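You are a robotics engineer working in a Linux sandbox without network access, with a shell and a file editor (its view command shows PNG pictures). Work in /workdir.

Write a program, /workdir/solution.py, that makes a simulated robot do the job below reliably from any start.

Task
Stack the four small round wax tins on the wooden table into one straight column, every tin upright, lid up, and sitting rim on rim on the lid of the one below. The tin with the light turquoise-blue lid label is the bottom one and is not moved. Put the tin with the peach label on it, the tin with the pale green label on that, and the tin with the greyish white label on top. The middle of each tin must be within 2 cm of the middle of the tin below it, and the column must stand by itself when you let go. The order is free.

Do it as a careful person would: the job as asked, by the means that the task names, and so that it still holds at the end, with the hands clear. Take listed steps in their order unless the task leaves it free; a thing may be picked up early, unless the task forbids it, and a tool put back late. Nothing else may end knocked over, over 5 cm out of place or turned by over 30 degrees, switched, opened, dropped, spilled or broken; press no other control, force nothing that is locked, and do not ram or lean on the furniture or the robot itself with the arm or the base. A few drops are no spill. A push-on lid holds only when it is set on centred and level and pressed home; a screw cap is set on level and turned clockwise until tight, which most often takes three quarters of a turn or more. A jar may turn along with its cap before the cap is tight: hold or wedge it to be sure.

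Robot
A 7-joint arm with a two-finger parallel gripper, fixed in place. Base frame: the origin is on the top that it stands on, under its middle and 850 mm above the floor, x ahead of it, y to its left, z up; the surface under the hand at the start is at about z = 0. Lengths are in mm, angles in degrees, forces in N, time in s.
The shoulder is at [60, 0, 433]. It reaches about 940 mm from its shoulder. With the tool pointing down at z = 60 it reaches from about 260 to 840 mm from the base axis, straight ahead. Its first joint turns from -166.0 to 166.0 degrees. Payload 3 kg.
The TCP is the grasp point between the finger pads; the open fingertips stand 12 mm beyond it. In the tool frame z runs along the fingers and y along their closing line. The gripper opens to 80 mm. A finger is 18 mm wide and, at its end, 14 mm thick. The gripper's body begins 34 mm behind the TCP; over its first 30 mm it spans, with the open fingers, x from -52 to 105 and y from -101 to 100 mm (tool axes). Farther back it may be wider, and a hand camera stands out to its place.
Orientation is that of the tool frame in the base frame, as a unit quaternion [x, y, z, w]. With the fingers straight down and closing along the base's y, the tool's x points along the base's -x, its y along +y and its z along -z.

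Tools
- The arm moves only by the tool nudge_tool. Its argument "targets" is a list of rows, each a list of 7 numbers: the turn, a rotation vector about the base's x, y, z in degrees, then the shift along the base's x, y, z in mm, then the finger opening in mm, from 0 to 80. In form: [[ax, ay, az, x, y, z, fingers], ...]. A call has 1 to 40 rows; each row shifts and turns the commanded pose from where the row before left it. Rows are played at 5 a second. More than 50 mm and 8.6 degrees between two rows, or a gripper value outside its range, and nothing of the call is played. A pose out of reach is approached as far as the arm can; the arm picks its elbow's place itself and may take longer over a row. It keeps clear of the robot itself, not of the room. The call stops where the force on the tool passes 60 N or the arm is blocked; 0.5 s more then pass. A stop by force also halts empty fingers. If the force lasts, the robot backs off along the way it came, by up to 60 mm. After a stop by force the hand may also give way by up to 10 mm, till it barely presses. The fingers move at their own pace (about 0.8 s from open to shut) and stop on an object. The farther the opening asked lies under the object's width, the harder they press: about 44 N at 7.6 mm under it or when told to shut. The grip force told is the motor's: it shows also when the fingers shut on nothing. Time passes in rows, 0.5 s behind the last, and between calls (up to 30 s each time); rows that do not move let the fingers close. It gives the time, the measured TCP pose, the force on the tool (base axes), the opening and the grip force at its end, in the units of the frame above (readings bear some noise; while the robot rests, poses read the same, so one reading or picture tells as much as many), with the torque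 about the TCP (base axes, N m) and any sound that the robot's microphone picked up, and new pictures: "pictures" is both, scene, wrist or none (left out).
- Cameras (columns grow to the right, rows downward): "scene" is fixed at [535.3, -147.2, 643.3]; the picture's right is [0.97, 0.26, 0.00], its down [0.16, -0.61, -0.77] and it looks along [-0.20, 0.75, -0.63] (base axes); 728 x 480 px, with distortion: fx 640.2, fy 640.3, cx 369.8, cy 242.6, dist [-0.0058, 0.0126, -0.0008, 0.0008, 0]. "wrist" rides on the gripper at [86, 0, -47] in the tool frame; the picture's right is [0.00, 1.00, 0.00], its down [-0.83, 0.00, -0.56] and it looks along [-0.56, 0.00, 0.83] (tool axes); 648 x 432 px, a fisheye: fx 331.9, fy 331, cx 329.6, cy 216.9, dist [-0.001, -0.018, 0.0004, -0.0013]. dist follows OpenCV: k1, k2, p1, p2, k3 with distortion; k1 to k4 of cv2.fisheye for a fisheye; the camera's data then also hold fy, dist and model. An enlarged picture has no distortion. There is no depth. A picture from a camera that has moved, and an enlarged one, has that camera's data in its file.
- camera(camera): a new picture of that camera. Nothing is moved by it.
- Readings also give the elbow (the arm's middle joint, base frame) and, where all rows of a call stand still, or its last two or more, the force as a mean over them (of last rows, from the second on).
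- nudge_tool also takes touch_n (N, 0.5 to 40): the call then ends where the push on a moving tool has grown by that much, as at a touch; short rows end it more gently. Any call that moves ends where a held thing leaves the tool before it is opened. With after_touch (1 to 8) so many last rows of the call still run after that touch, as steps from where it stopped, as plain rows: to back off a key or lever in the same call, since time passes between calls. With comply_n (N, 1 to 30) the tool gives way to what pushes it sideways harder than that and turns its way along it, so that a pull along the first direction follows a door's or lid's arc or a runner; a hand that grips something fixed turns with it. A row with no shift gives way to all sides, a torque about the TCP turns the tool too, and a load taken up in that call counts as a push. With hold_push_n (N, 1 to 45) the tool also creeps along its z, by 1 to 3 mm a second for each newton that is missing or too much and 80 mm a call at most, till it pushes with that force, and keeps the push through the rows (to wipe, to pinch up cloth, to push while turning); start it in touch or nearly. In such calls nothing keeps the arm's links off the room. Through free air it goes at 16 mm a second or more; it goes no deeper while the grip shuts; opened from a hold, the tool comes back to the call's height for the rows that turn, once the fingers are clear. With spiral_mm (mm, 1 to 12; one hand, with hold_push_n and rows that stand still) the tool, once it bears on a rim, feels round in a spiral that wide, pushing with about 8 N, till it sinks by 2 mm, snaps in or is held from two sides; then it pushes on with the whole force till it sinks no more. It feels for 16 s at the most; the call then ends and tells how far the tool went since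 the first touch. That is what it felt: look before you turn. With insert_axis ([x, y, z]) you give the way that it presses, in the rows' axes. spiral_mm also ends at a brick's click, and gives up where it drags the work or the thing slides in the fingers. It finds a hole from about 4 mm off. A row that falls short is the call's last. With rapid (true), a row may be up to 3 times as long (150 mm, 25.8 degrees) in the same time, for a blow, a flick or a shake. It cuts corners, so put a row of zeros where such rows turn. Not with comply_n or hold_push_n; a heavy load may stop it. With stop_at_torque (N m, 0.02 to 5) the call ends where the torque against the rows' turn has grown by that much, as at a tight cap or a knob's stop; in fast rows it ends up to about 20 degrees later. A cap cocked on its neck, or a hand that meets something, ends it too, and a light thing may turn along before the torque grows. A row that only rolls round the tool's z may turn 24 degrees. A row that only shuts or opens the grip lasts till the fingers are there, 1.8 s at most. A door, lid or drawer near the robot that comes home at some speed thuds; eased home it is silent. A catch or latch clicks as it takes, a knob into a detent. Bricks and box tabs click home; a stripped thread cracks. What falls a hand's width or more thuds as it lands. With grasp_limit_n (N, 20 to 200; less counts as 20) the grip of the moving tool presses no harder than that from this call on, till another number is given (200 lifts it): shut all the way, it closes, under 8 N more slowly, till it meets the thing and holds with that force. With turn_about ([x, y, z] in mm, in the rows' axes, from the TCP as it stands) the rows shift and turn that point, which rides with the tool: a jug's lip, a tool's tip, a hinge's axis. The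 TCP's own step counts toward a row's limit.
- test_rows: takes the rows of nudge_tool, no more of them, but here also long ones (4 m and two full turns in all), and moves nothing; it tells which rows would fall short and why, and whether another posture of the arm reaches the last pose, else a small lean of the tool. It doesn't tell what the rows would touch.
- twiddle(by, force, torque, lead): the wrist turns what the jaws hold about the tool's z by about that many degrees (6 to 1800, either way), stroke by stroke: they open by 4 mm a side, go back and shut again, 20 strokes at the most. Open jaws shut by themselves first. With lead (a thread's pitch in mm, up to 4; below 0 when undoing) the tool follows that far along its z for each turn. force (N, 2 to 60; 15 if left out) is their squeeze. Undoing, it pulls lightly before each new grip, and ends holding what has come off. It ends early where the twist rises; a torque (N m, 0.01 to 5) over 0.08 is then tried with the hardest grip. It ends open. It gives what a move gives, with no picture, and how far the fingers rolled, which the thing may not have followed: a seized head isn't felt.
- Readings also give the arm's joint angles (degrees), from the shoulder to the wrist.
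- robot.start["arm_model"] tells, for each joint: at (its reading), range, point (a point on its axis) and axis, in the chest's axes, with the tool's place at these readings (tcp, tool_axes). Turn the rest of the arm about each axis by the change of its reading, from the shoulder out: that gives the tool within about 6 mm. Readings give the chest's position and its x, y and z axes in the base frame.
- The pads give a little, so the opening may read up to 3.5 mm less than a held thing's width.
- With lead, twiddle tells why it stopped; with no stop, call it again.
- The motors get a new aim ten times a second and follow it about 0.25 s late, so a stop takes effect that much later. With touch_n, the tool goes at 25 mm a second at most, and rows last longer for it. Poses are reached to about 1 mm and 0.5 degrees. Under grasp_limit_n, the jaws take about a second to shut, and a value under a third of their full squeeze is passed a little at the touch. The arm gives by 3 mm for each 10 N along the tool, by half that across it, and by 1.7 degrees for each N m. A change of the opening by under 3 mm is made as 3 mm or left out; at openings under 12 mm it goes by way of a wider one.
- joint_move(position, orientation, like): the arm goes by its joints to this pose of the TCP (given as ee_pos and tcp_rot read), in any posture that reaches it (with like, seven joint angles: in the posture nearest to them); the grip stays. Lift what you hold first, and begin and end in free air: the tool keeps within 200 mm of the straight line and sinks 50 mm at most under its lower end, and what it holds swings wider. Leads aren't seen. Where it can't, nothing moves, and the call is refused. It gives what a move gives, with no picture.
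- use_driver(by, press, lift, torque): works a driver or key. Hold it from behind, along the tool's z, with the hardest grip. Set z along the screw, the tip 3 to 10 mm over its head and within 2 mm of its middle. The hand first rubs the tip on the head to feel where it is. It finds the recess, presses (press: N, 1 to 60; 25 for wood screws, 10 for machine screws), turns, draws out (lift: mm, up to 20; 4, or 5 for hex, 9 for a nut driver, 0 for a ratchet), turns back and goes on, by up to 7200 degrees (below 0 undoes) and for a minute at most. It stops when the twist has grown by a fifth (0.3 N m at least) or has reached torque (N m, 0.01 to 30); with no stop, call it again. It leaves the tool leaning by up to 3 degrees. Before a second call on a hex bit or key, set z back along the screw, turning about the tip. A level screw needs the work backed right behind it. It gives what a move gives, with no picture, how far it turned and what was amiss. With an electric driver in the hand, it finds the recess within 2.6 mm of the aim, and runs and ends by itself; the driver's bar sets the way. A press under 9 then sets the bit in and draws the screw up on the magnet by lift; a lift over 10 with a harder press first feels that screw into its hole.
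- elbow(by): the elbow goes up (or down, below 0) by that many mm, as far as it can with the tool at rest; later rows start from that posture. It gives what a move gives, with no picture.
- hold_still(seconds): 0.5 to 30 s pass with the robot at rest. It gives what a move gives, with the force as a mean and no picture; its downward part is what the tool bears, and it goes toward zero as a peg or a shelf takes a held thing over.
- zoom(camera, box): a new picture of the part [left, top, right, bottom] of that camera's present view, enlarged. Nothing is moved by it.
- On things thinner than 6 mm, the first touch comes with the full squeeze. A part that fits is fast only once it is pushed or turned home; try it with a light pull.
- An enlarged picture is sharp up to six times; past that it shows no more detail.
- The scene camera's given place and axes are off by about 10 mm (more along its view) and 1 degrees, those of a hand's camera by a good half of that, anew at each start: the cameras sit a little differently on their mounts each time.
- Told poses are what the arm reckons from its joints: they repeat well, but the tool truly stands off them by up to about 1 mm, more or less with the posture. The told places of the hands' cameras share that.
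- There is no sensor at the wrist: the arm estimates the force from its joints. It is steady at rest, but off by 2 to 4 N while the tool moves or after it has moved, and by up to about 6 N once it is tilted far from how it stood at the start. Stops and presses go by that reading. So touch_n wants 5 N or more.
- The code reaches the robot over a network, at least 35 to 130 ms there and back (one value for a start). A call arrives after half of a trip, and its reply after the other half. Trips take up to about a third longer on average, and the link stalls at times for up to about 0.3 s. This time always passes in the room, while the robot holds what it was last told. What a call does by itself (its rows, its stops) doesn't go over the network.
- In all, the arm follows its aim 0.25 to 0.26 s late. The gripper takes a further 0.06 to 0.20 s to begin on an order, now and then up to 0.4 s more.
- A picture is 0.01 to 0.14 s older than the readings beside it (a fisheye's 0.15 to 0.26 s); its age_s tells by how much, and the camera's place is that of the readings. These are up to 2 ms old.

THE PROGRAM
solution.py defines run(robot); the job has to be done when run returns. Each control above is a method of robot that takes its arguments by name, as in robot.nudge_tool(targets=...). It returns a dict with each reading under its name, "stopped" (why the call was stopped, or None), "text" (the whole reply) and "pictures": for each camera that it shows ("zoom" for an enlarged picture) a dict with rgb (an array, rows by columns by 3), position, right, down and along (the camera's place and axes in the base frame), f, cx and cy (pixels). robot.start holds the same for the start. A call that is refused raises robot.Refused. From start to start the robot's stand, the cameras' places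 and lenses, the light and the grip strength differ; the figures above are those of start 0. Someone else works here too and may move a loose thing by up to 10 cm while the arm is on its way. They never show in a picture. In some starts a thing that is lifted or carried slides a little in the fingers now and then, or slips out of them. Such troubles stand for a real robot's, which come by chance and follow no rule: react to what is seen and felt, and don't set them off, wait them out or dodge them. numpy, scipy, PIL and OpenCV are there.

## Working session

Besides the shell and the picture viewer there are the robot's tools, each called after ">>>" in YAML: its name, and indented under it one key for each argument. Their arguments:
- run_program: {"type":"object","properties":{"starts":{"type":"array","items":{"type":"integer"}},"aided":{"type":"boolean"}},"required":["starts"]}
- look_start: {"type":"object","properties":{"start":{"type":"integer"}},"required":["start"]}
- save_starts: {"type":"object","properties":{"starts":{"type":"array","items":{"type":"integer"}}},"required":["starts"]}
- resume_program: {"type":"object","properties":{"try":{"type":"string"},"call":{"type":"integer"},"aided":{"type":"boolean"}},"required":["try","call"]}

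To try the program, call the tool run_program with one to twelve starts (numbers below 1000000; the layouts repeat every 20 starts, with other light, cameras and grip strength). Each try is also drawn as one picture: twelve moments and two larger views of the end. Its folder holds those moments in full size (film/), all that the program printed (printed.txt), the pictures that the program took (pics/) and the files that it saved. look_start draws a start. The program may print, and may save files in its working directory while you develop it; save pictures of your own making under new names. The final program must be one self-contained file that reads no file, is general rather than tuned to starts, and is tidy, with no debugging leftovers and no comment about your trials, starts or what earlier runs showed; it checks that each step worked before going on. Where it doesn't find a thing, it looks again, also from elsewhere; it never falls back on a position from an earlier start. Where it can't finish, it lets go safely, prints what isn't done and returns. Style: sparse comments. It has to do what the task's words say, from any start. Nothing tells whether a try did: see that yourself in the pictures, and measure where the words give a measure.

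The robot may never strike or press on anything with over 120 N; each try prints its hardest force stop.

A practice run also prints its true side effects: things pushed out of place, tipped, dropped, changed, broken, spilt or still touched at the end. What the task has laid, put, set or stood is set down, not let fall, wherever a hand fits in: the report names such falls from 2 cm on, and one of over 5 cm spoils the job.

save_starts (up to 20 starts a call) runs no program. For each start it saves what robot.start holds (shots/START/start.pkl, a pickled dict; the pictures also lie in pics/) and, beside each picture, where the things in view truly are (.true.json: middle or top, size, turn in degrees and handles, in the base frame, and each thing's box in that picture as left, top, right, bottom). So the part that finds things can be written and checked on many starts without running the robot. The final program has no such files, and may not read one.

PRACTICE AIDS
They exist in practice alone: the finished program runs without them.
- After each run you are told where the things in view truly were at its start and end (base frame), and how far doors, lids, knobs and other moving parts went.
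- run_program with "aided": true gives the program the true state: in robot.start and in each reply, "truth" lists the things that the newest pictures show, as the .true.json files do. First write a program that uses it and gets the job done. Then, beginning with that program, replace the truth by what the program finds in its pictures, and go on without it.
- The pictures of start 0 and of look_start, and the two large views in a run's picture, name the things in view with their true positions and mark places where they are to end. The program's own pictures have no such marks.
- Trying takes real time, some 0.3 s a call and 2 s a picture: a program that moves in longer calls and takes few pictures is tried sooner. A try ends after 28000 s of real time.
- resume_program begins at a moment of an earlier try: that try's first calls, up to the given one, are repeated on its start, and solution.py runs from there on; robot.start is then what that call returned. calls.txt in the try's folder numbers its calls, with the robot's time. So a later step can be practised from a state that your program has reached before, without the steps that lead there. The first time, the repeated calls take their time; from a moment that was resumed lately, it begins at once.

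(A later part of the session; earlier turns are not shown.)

View /tmp/m0.png

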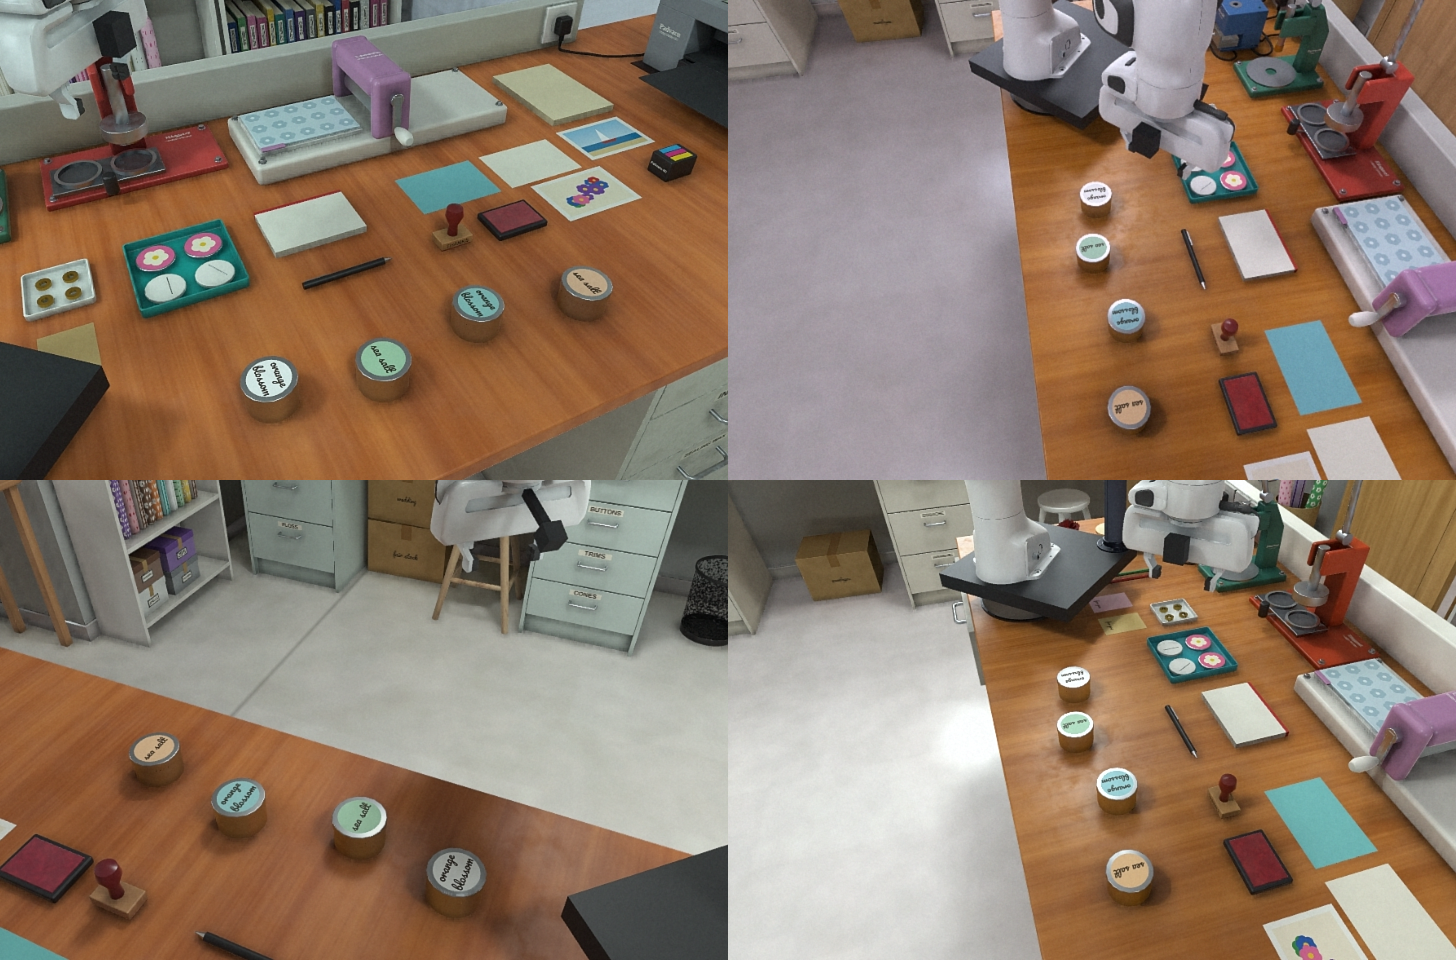

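View /tmp/m1.png

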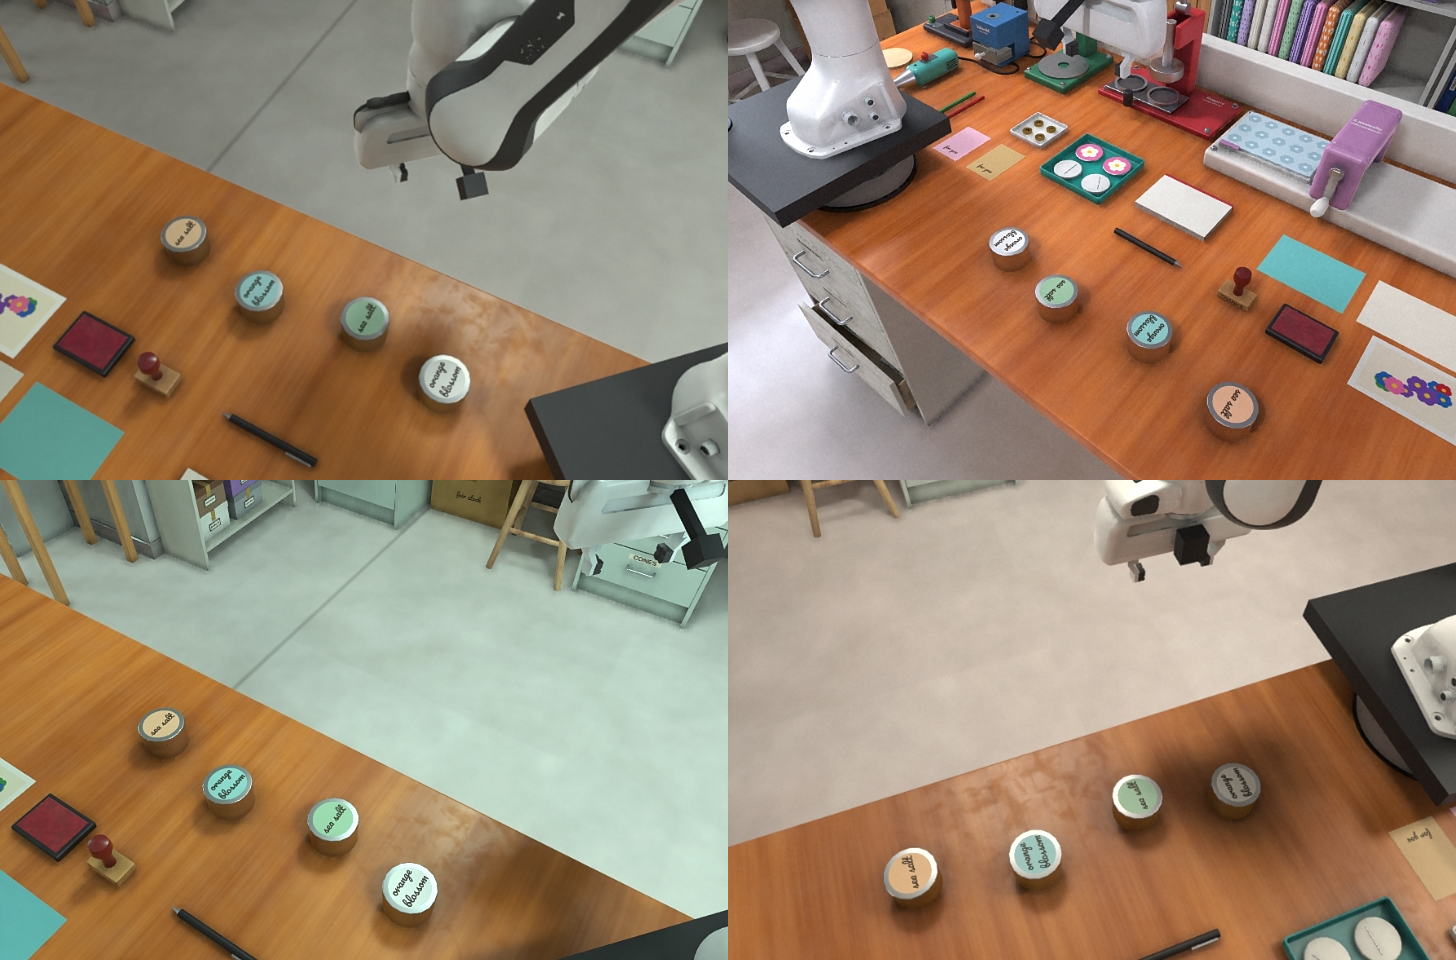

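View /tmp/m2.png

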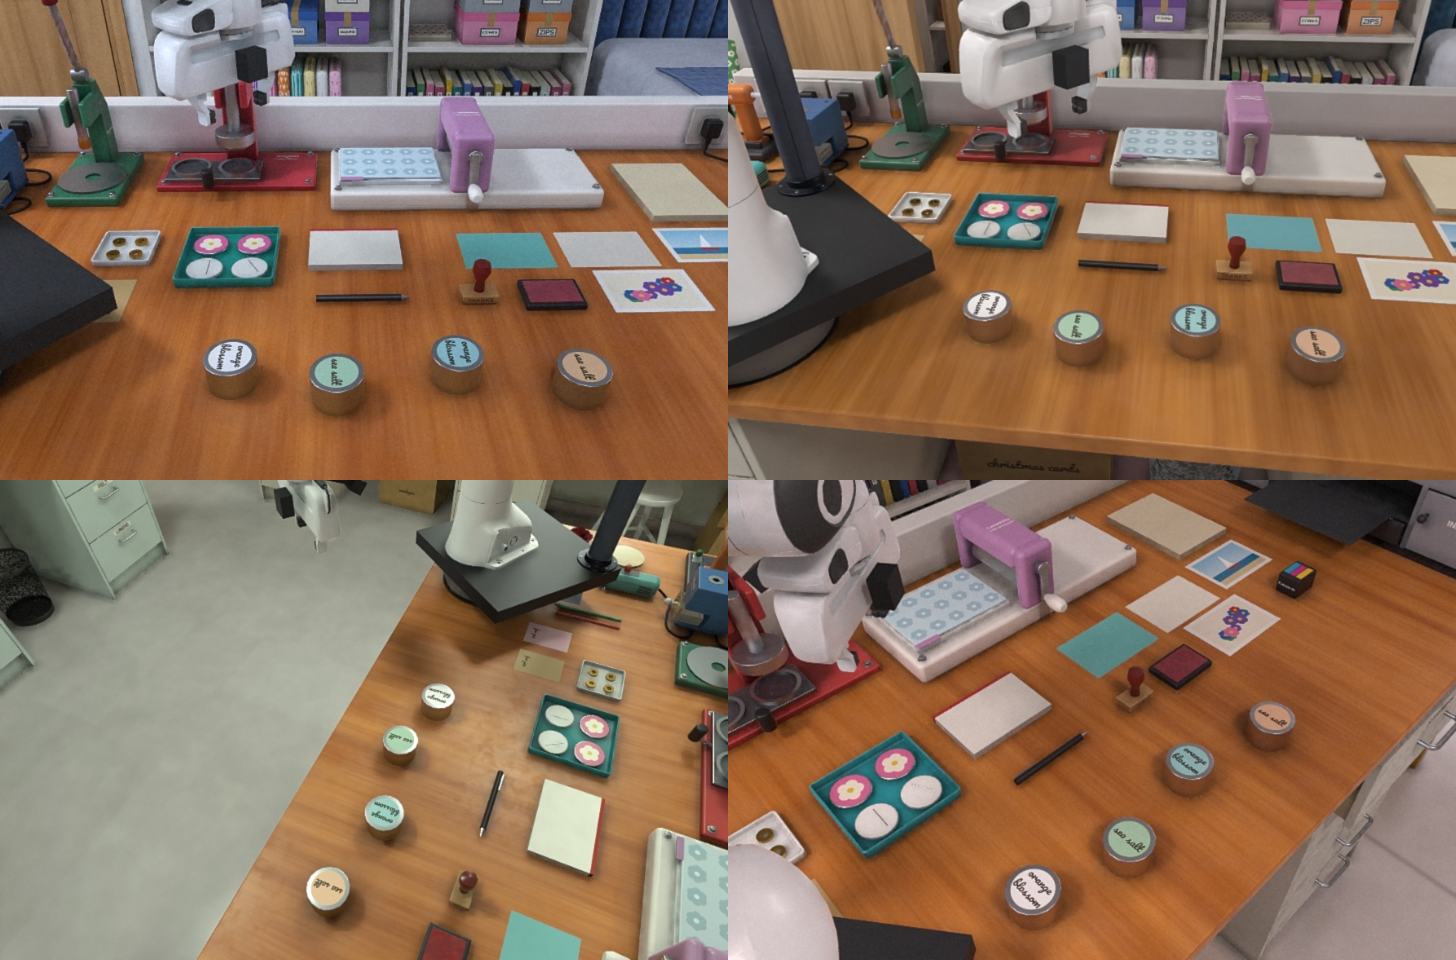

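View /tmp/m3.png

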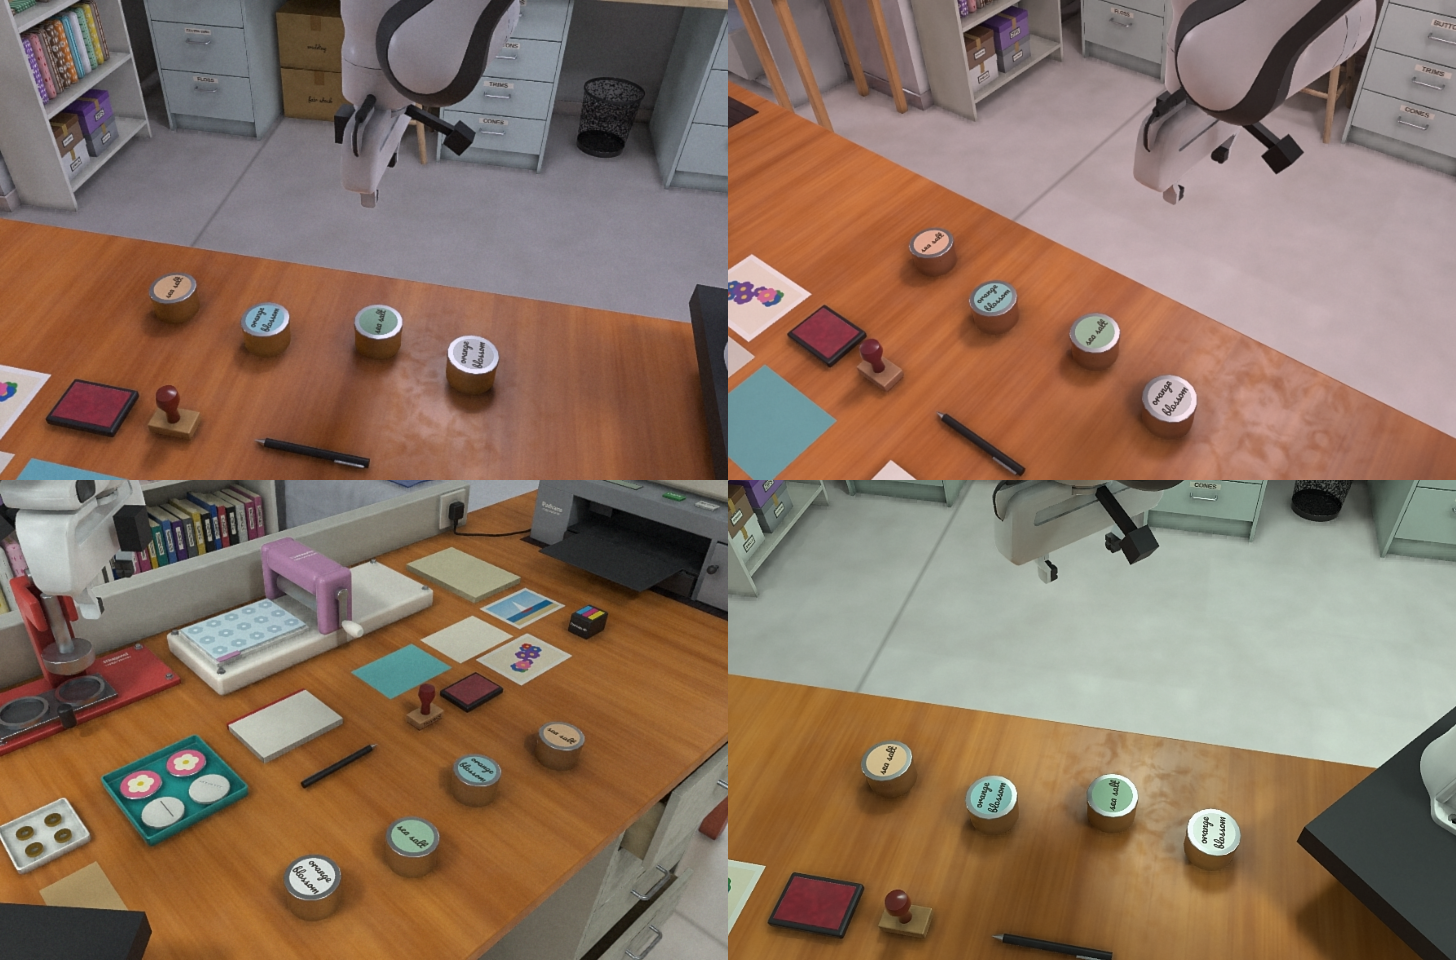

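View /tmp/m4.png

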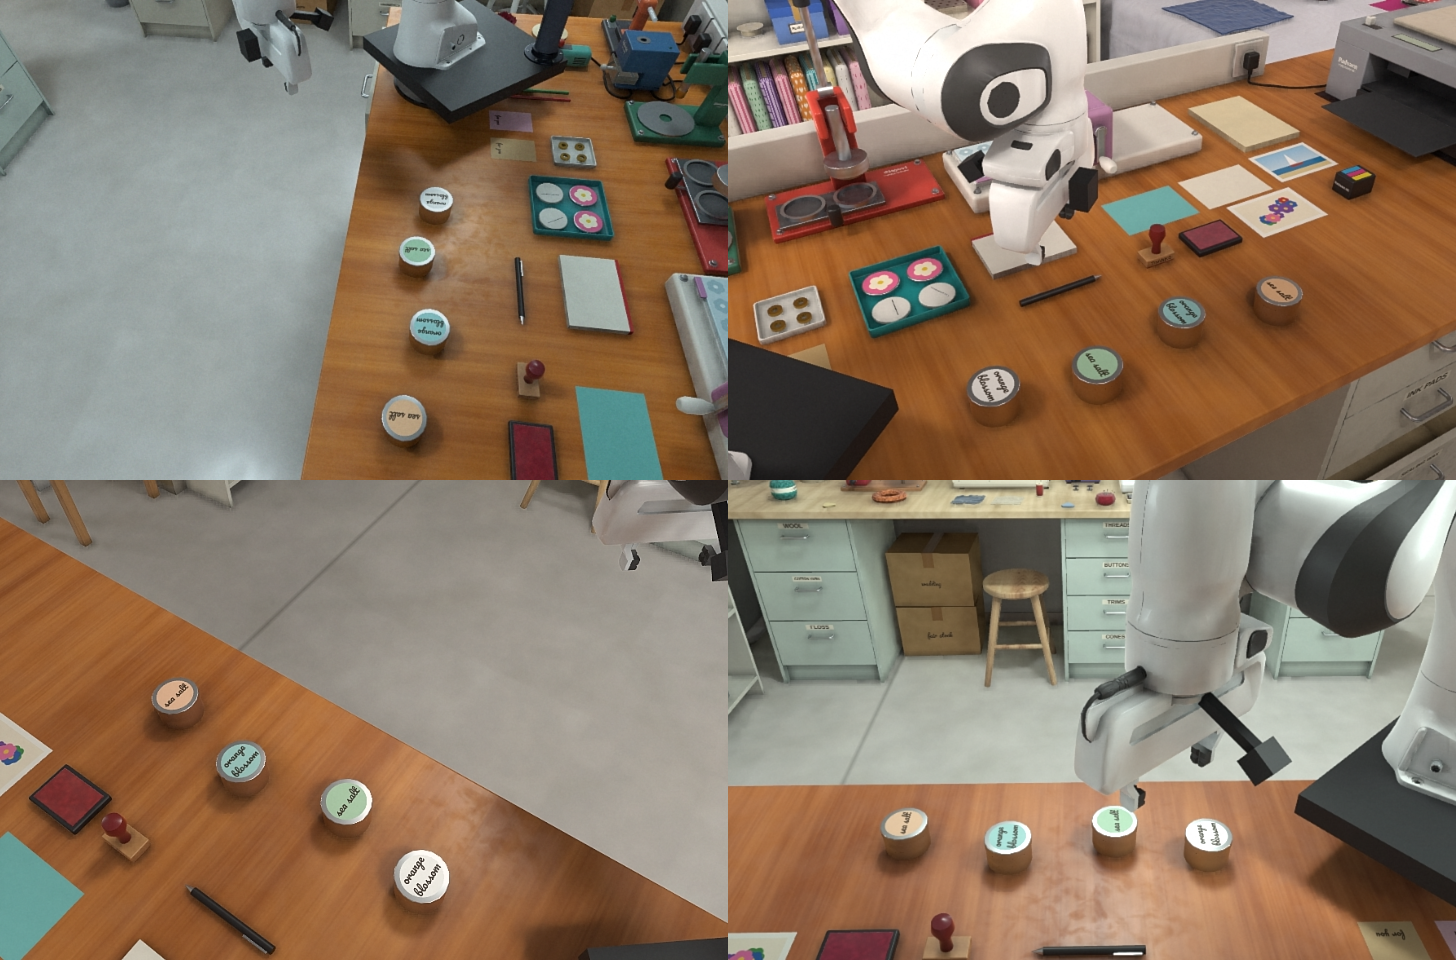

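```bash
cd /workdir; cat > solution.py <<'E'
import pickle
import numpy as np
from scipy.spatial.transform import Rotation as Rot
SH=np.array([60.,0,433])
def az(p): return np.degrees(np.arctan2(p[1]-SH[1],p[0]-SH[0]))
def ori(yaw,lean=0):
    return Rot.from_euler('z',yaw,degrees=True)*Rot.from_quat([0,1,0,0])*Rot.from_euler('y',lean,degrees=True)
def run(robot):
    log=[robot.start]
    st=robot.start
    tins=sorted([np.array(t['centre']) for t in st['truth'] if t['name']=='candle tin'],key=lambda c:np.hypot(*c[:2]))
    print(tins)
    cur=dict(yaw=0.,lean=0.,r=st)
    def rows(p,yaw,lean):
        p0=np.array(cur['r']['ee_pos']);R0=Rot.from_quat(cur['r']['tcp_rot'])
        n=int(max(np.linalg.norm(p-p0)/35,np.hypot(yaw-cur['yaw'],lean-cur['lean'])/7,1))+1
        out=[]
        for i in range(1,n+1):
            s=i/n
            R=ori(cur['yaw']+(yaw-cur['yaw'])*s,cur['lean']+(lean-cur['lean'])*s)
            out.append([*(R*R0.inv()).as_rotvec(degrees=True),*((p-p0)/n),80]);R0=R
        return np.array(out).tolist()
    def go(p,yaw,lean=0):
        p=np.array(p,float)
        r=robot.nudge_tool(targets=rows(p,yaw,lean)+[[0]*6+[80]],pictures='both')
        cur.update(yaw=yaw,lean=lean,r=r);log.append(r)
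        print('goal',p,yaw,lean,'err',np.round(r['ee_pos']-p,1),np.round((Rot.from_quat(r['tcp_rot'])*ori(yaw,lean).inv()).as_rotvec(degrees=True),2),r['joint angles'],r['ft_force'],r['clock'],r['stopped'])
        return r
    b=[t['box'] for t in st['truth'] if t['name']=='candle tin'][1]
    z=robot.zoom(camera='scene',box=[b[0]-35,b[1]-12,b[2]+35,b[3]+12]);log.append(z)
    print(z['text'],{k:(v if k!='rgb' else v.shape) for k,v in z['pictures']['zoom'].items()}, z.keys())
    w,g,bl,pe=tins
    a=az(bl)
    r=go([*(g+bl)[:2]/2,230],a);print(r['text'],r.keys())
    r=robot.camera(camera='wrist');log.append(r);print(r['text'],r.keys())
    go([*(g+bl)[:2]/2,200],a+90)
    go([*bl[:2],220],a+180)
    go([*g[:2],200],a+180,30)
    a=az(pe);u=np.array([np.cos(np.radians(a)),np.sin(np.radians(a)),0])
    go(pe-u*70+[0,0,110],a+180,40)
    z=robot.zoom(camera='wrist',box=[200,60,460,260]);log.append(z)
    for lean in (30,36,41,46):
        for back in (0,8,16):
            p=pe-u*back+[0,0,12]
            R0=Rot.from_quat(cur['r']['tcp_rot'])
            t=robot.test_rows(targets=[[*map(float,(ori(a+180,lean)*R0.inv()).as_rotvec(degrees=True)),*map(float,p-cur['r']['ee_pos']),80]])
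            print(lean,back,{k:v for k,v in t.items() if k!='truth'})
    pickle.dump(log,open('log.pkl','wb'))
E
```

```text
(no output)
```

>>> run_program:
  starts: [13]
  aided: true

```text
start 13: the program crashed; ended at 0 s after 0 calls; force stops 0; side effects: none; picture: runs/002_start13/film.png
truly, at the start (base frame, mm): candle tin middle [908.0, 86.0, 11.0], turned -84.0 degrees; candle tin middle [756.0, 100.0, 11.0], turned -84.0 degrees; candle tin middle [609.0, 55.0, 11.0], turned -84.0 degrees; candle tin middle [477.0, 72.0, 11.0], turned -84.0 degrees; fine liner middle [629.0, 249.0, -4.0], turned 6.0 degrees
truly, at the end (base frame, mm): candle tin middle [908.0, 86.0, 11.0], turned -84.0 degrees; candle tin middle [756.0, 100.0, 11.0], turned -84.0 degrees; candle tin middle [609.0, 55.0, 11.0], turned -84.0 degrees; candle tin middle [477.0, 72.0, 11.0], turned -84.0 degrees; fine liner middle [629.0, 249.0, -4.0], turned 6.0 degrees
[array([477.,  72.,  11.]), array([609.,  55.,  11.]), array([756., 100.,  11.]), array([908.,  86.,  11.])]
Traceback (most recent call last):
  File "solution.py", line 29, in run
    b=[t['box'] for t in st['truth'] if t['name']=='candle tin'][1]
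       ~^^^^^^^
KeyError: 'box'
```

```bash
cd /workdir; sed -i "s/^    b=\[t\['box'\].*/    b=[241,280,292,335];print(st['truth'][0])/" solution.py
```

```text
(no output)
```

>>> run_program:
  starts: [13]
  aided: true

```text
start 13: the program ran to its end; ended at 14 s after 20 calls; force stops 0; side effects: none; picture: runs/003_start13/film.png
truly, at the start (base frame, mm): candle tin middle [908.0, 86.0, 11.0], turned -84.0 degrees; candle tin middle [756.0, 100.0, 11.0], turned -84.0 degrees; candle tin middle [609.0, 55.0, 11.0], turned -84.0 degrees; candle tin middle [477.0, 72.0, 11.0], turned -84.0 degrees; fine liner middle [629.0, 249.0, -4.0], turned 6.0 degrees
truly, at the end (base frame, mm): candle tin middle [908.0, 86.0, 11.0], turned -84.0 degrees; candle tin middle [756.0, 100.0, 11.0], turned -84.0 degrees; candle tin middle [609.0, 55.0, 11.0], turned -84.0 degrees; candle tin middle [477.0, 72.0, 11.0], turned -84.0 degrees; thanks stamp middle [799.0, 266.0, 24.0], turned 6.0 degrees; open ink pad middle [908.0, 277.0, -3.0], turned 6.0 degrees; fine liner middle [629.0, 249.0, -4.0], turned 6.0 degrees; flower picture middle [1066.0, 308.0, -9.0], its own corners [[998.0, 248.0, -9.0], [1145.0, 263.0, -9.0], [1134.0, 368.0, -9.0], [987.0, 353.0, -9.0]], 99% lying open; plain card middle [855.0, 402.0, -9.0], its own corners [[787.0, 342.0, -9.0], [934.0, 357.0, -9.0], [924.0, 462.0, -9.0], [777.0, 447.0, -9.0]], 100% lying open; note pad middle [607.0, 377.0, -4.0], turned 6.0 degrees; plain card middle [1025.0, 419.0, -9.0], its own corners [[956.0, 360.0, -9.0], [1104.0, 375.0, -9.0], [1093.0, 479.0, -9.0], [946.0, 464.0, -9.0]], 100% lying open
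truly, parts that move: embosser crank turns from 0 (shut) to 1440 (open) degrees: 0 at the start, 0 to 0 on the way, 0 at the end
88.17619709844556 0 err [ 0.8 -0.6 -0.1] [ 0.22  0.13 -0.03] [-23.9, 50.8, 41.2, 87.2, -37.5, 56.5, -160.1] [0.6, -0.5, -0.4] 9.0 None
goal [609.  55. 200.] 188.17619709844556 30 err [-1.   0.2 -0.6] [-0.11  0.03 -0.25] [-22.7, 27.1, 18.5, 125.2, -114.4, 0.4, -82.0] [-0.1, 0.1, -0.3] 11.1 None
goal [838.35722257  78.93717116 121.        ] 185.79085801076477 40 err [0.2 0.3 0.3] [-0.15 -0.07  0.01] [-13.0, 65.0, 16.6, 76.5, -86.6, 4.3, -111.9] [0.4, 0.1, -0.8] 13.3 None
30 0 {'stopped': None, 'text': 'would fall short: row 1 (row 1: joint 2 at its end (1 is at the shoulder); short by 9.0 mm and 1.0 degrees; no clear posture reaches the last pose from here)', 'would fall short': 'row 1 (row 1: joint 2 at its end (1 is at the shoulder); short by 9.0 mm and 1.0 degrees; no clear posture reaches the last pose from here)', 'pictures': {}}
30 8 {'stopped': None, 'text': 'every row is in reach', 'every row is in reach': '', 'pictures': {}}
30 16 {'stopped': None, 'text': 'every row is in reach', 'every row is in reach': '', 'pictures': {}}
36 0 {'stopped': None, 'text': 'would fall short: row 1 (row 1: joint 2 at its end (1 is at the shoulder); short by 6.0 mm and 0.0 degrees; no clear posture reaches the last pose from here)', 'would fall short': 'row 1 (row 1: joint 2 at its end (1 is at the shoulder); short by 6.0 mm and 0.0 degrees; no clear posture reaches the last pose from here)', 'pictures': {}}
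36 8 {'stopped': None, 'text': 'every row is in reach', 'every row is in reach': '', 'pictures': {}}
36 16 {'stopped': None, 'text': 'every row is in reach', 'every row is in reach': '', 'pictures': {}}
41 0 {'stopped': None, 'text': 'every row is in reach', 'every row is in reach': '', 'pictures': {}}
41 8 {'stopped': None, 'text': 'every row is in reach', 'every row is in reach': '', 'pictures': {}}
41 16 {'stopped': None, 'text': 'every row is in reach', 'every row is in reach': '', 'pictures': {}}
46 0 {'stopped': None, 'text': 'would fall short: row 1 (row 1: joint 2 at its end (1 is at the shoulder); short by 8.0 mm and 0.0 degrees; no clear posture reaches the last pose from here)', 'would fall short': 'row 1 (row 1: joint 2 at its end (1 is at the shoulder); short by 8.0 mm and 0.0 degrees; no clear posture reaches the last pose from here)', 'pictures': {}}
46 8 {'stopped': None, 'text': 'every row is in reach', 'every row is in reach': '', 'pictures': {}}
46 16 {'stopped': None, 'text': 'every row is in reach', 'every row is in reach': '', 'pictures': {}}
```

```bash
cd /workdir/runs/003_start13; ls . pics; grep -v "^[34][0-9] [0-9]" printed.txt | cut -c1-700; cut -c1-200 calls.txt | head -10
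```

```text
.:
calls.txt
film
film.png
log.pkl
pics
printed.txt
solution.py

pics:
000_scene.json
000_scene.png
000_wrist.json
000_wrist.png
001_zoom.json
001_zoom.png
002_scene.json
002_scene.png
002_wrist.json
002_wrist.png
003_wrist.json
003_wrist.png
004_scene.json
004_scene.png
004_wrist.json
004_wrist.png
005_scene.json
005_scene.png
005_wrist.json
005_wrist.png
006_scene.json
006_scene.png
006_wrist.json
006_wrist.png
007_scene.json
007_scene.png
007_wrist.json
007_wrist.png
008_zoom.json
008_zoom.png
[array([477.,  72.,  11.]), array([609.,  55.,  11.]), array([756., 100.,  11.]), array([908.,  86.,  11.])]
{'name': 'candle tin', 'centre': [908.0, 86.0, 11.0], 'size': [66.0, 64.0, 42.0], 'yaw': -84.0, 'tilt': 0, 'foot_top_z': [-10.0, 32.0]}
6.01 times; it has an f, cx and cy of its own {'position': array([274.5, 431.2, 690.4]), 'right': array([-0.7627, -0.6467,  0.    ]), 'down': array([-0.4557,  0.5374, -0.7096]), 'along': array([ 0.4589, -0.5412, -0.7046]), 'f': 3845.7, 'cx': 985.1, 'cy': -151.0, 'age_s': 0.047, 'rgb': (479, 728, 3)} dict_keys(['stopped', 'text', '6.01 times; it has an f, cx and cy of its own', 'truth', 'pictures'])
goal [682.5  77.5 230. ] 8.176197098445545 0 err [-0.3  0.8  0.1] [ 0.1   0.24 -0.27] [-4.0, 29.2, 11.7, 109.8, -8.3, 42.0, 4.6] [-0.1, -1.3, -0.2] 2.1 None
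clock: 2.1
ee_pos: [682.2, 78.3, 230.1]
tcp_rot: [-0.069, 0.998, 0.001, -0.002]
ft_force: [-0.1, -1.3, -0.2]
moment: [0.19, 0.05, 0.03]
width: 80.0
gripper_force: 0.0
joint angles: [-4.0, 29.2, 11.7, 109.8, -8.3, 42.0, 4.6]
elbow: [285.1, 1.1, 668.9]
joints allow a turn about the tool's z of: [150.0, -240.0]
chest position: [-0.1, 0.0, 433.1]
chest axes: [[1.0, 0.0001, 0.0], [-0.0001, 1.0, 0.0], [0.0, 0.0, 1.0]] dict_keys(['stopped', 'text', 'clock', 'ee_pos', 'tcp_rot', 'ft_force', 'moment', 'width', 'gripper_force', 'joint angles', 'elbow', "joints allow a turn about the tool's z of", 'chest position', 'chest axes', 'truth', 'pictures'])
taken dict_keys(['stopped', 'text', 'taken', 'truth', 'pictures'])
goal [682.5  77.5 200. ] 98.17619709844554 0 err [ 0.  -0.8 -0.1] [ 0.25 -0.06  0.26] [-18.2, 35.4, 26.4, 109.1, -22.9, 40.7, -76.8] [1.2, 0.8, 0.0] 5.6 None
goal [756. 100. 220.] 188.17619709844556 0 err [ 0.8 -0.6 -0.1] [ 0.22  0.13 -0.03] [-23.9, 50.8, 41.2, 87.2, -37.5, 56.5, -160.1] [0.6, -0.5, -0.4] 9.0 None
goal [609.  55. 200.] 188.17619709844556 30 err [-1.   0.2 -0.6] [-0.11  0.03 -0.25] [-22.7, 27.1, 18.5, 125.2, -114.4, 0.4, -82.0] [-0.1, 0.1, -0.3] 11.1 None
goal [838.35722257  78.93717116 121.        ] 185.79085801076477 40 err [0.2 0.3 0.3] [-0.15 -0.07  0.01] [-13.0, 65.0, 16.6, 76.5, -86.6, 4.3, -111.9] [0.4, 0.1, -0.8] 13.3 None
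1 0.1 s zoom
2 2.1 s nudge_tool
3 2.2 s camera
4 5.6 s nudge_tool
5 9.0 s nudge_tool
6 11.1 s nudge_tool
7 13.3 s nudge_tool
8 13.3 s zoom
9 13.4 s test_rows
10 13.5 s test_rows
```

View /workdir/runs/003_start13/film.png

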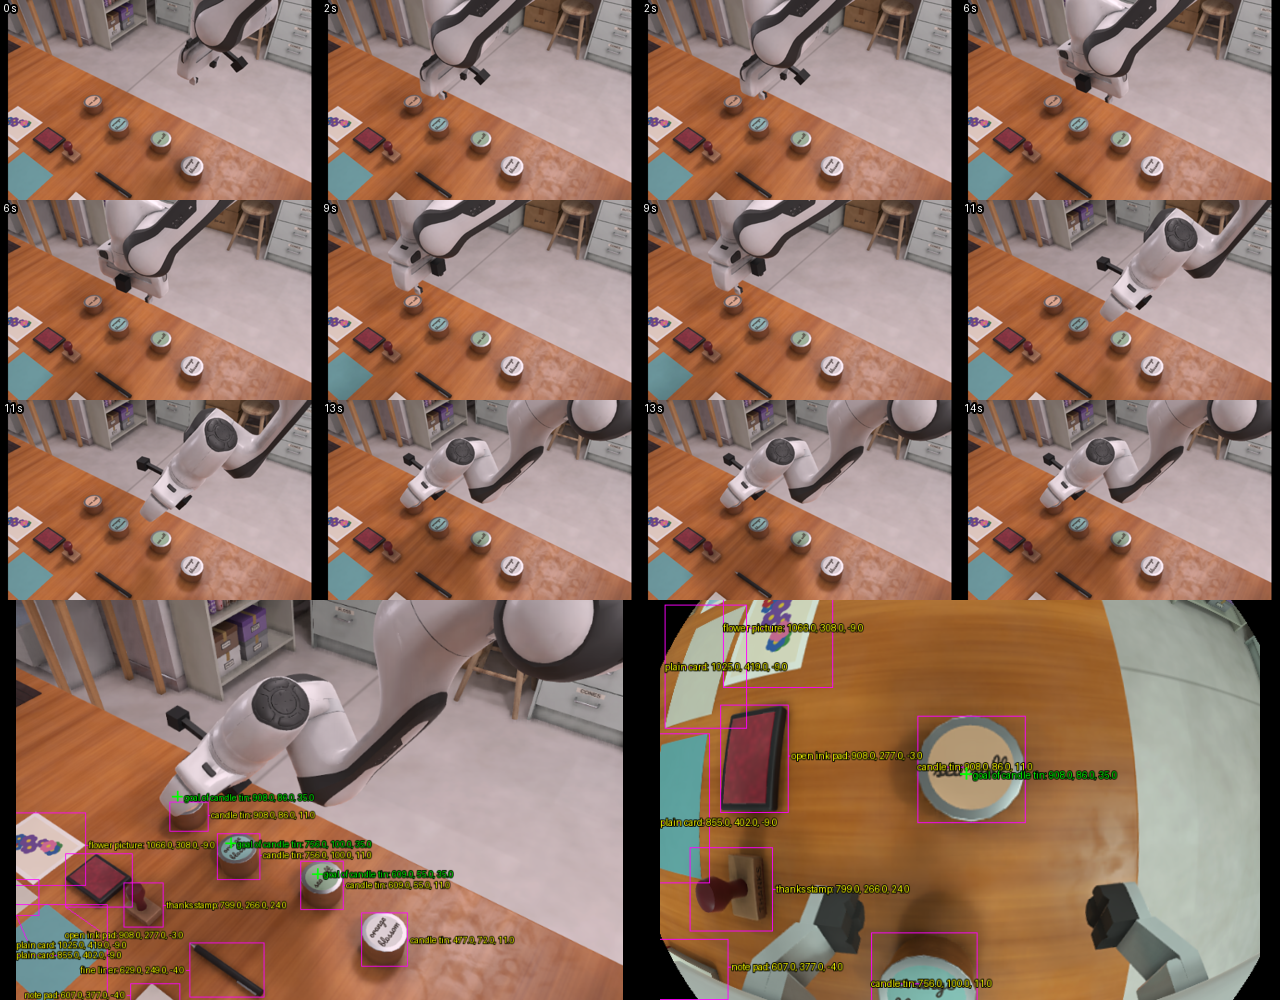

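```bash
cd /workdir; cat > mont.py <<'E'
import sys
from PIL import Image
def mont(files,out,cols=2,w=648,h=432):
    im=Image.new('RGB',(w*cols,h*((len(files)+cols-1)//cols)))
    for i,f in enumerate(files):
        a=Image.open(f) if isinstance(f,str) else Image.fromarray(f)
        a=a.convert('RGB');k=min(w/a.width,h/a.height)
        im.paste(a.resize((int(a.width*k),int(a.height*k)),Image.LANCZOS),(w*(i%cols),h*(i//cols)))
    im.save(out)
if __name__=='__main__': mont(sys.argv[2:],'/tmp/m.png',int(sys.argv[1]))
E
cd runs/003_start13/pics; python /workdir/mont.py 2 001_zoom.png 008_zoom.png 002_wrist.png 004_wrist.png 005_wrist.png 006_wrist.png
```

```text
(no output)
```

View /tmp/m.png

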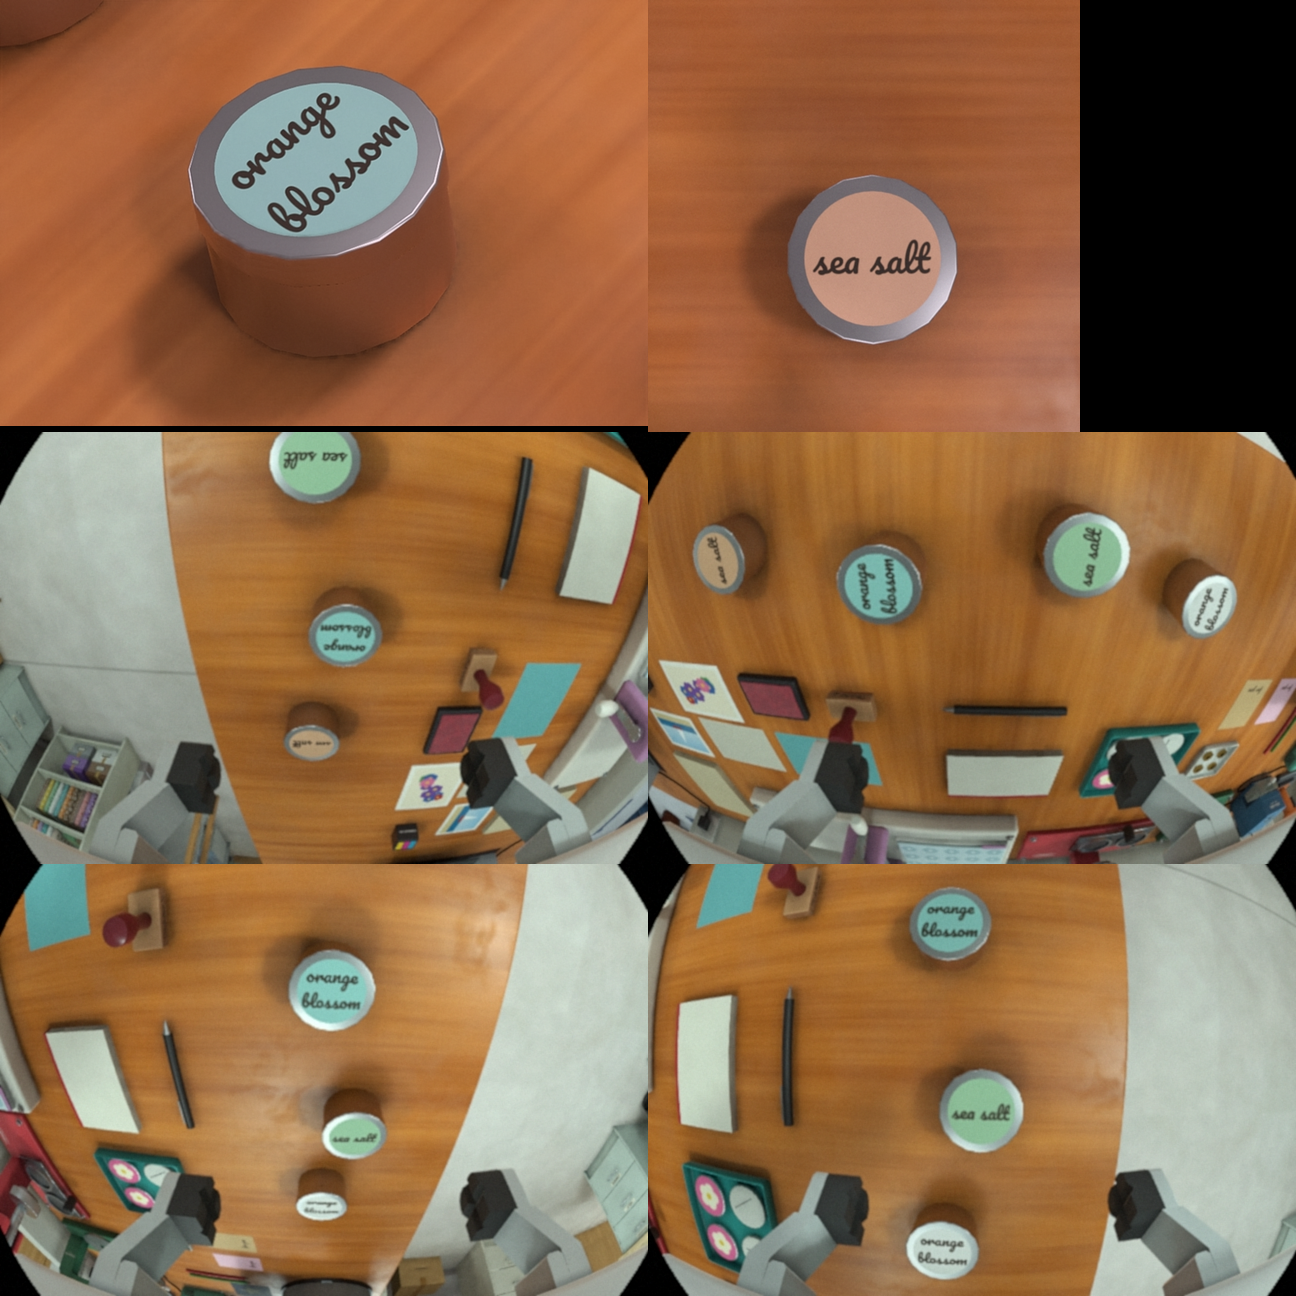

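>>> save_starts:
  starts: [20,21,22,23,24,25,26,27,28,29,30,31,32,33,34,35,36,37,38,39]

```text
shots/20: start.pkl, pics/000_scene.true.json, pics/000_wrist.true.json
shots/21: start.pkl, pics/000_scene.true.json, pics/000_wrist.true.json
shots/22: start.pkl, pics/000_scene.true.json, pics/000_wrist.true.json
shots/23: start.pkl, pics/000_scene.true.json, pics/000_wrist.true.json
shots/24: start.pkl, pics/000_scene.true.json, pics/000_wrist.true.json
shots/25: start.pkl, pics/000_scene.true.json, pics/000_wrist.true.json
shots/26: start.pkl, pics/000_scene.true.json, pics/000_wrist.true.json
shots/27: start.pkl, pics/000_scene.true.json, pics/000_wrist.true.json
shots/28: start.pkl, pics/000_scene.true.json, pics/000_wrist.true.json
shots/29: start.pkl, pics/000_scene.true.json, pics/000_wrist.true.json
shots/30: start.pkl, pics/000_scene.true.json, pics/000_wrist.true.json
shots/31: start.pkl, pics/000_scene.true.json, pics/000_wrist.true.json
shots/32: start.pkl, pics/000_scene.true.json, pics/000_wrist.true.json
shots/33: start.pkl, pics/000_scene.true.json, pics/000_wrist.true.json
shots/34: start.pkl, pics/000_scene.true.json, pics/000_wrist.true.json
shots/35: start.pkl, pics/000_scene.true.json, pics/000_wrist.true.json
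shots/36: start.pkl, pics/000_scene.true.json, pics/000_wrist.true.json
shots/37: start.pkl, pics/000_scene.true.json, pics/000_wrist.true.json
shots/38: start.pkl, pics/000_scene.true.json, pics/000_wrist.true.json
shots/39: start.pkl, pics/000_scene.true.json, pics/000_wrist.true.json
```

>>> save_starts:
  starts: [40,41,42,43,44,45,46,47,48,49,50,51,52,53,54,55,56,57,58,59]

```text
shots/40: start.pkl, pics/000_scene.true.json, pics/000_wrist.true.json
shots/41: start.pkl, pics/000_scene.true.json, pics/000_wrist.true.json
shots/42: start.pkl, pics/000_scene.true.json, pics/000_wrist.true.json
shots/43: start.pkl, pics/000_scene.true.json, pics/000_wrist.true.json
shots/44: start.pkl, pics/000_scene.true.json, pics/000_wrist.true.json
shots/45: start.pkl, pics/000_scene.true.json, pics/000_wrist.true.json
shots/46: start.pkl, pics/000_scene.true.json, pics/000_wrist.true.json
shots/47: start.pkl, pics/000_scene.true.json, pics/000_wrist.true.json
shots/48: start.pkl, pics/000_scene.true.json, pics/000_wrist.true.json
shots/49: start.pkl, pics/000_scene.true.json, pics/000_wrist.true.json
shots/50: start.pkl, pics/000_scene.true.json, pics/000_wrist.true.json
shots/51: start.pkl, pics/000_scene.true.json, pics/000_wrist.true.json
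shots/52: start.pkl, pics/000_scene.true.json, pics/000_wrist.true.json
shots/53: start.pkl, pics/000_scene.true.json, pics/000_wrist.true.json
shots/54: start.pkl, pics/000_scene.true.json, pics/000_wrist.true.json
shots/55: start.pkl, pics/000_scene.true.json, pics/000_wrist.true.json
shots/56: start.pkl, pics/000_scene.true.json, pics/000_wrist.true.json
shots/57: start.pkl, pics/000_scene.true.json, pics/000_wrist.true.json
shots/58: start.pkl, pics/000_scene.true.json, pics/000_wrist.true.json
shots/59: start.pkl, pics/000_scene.true.json, pics/000_wrist.true.json
```

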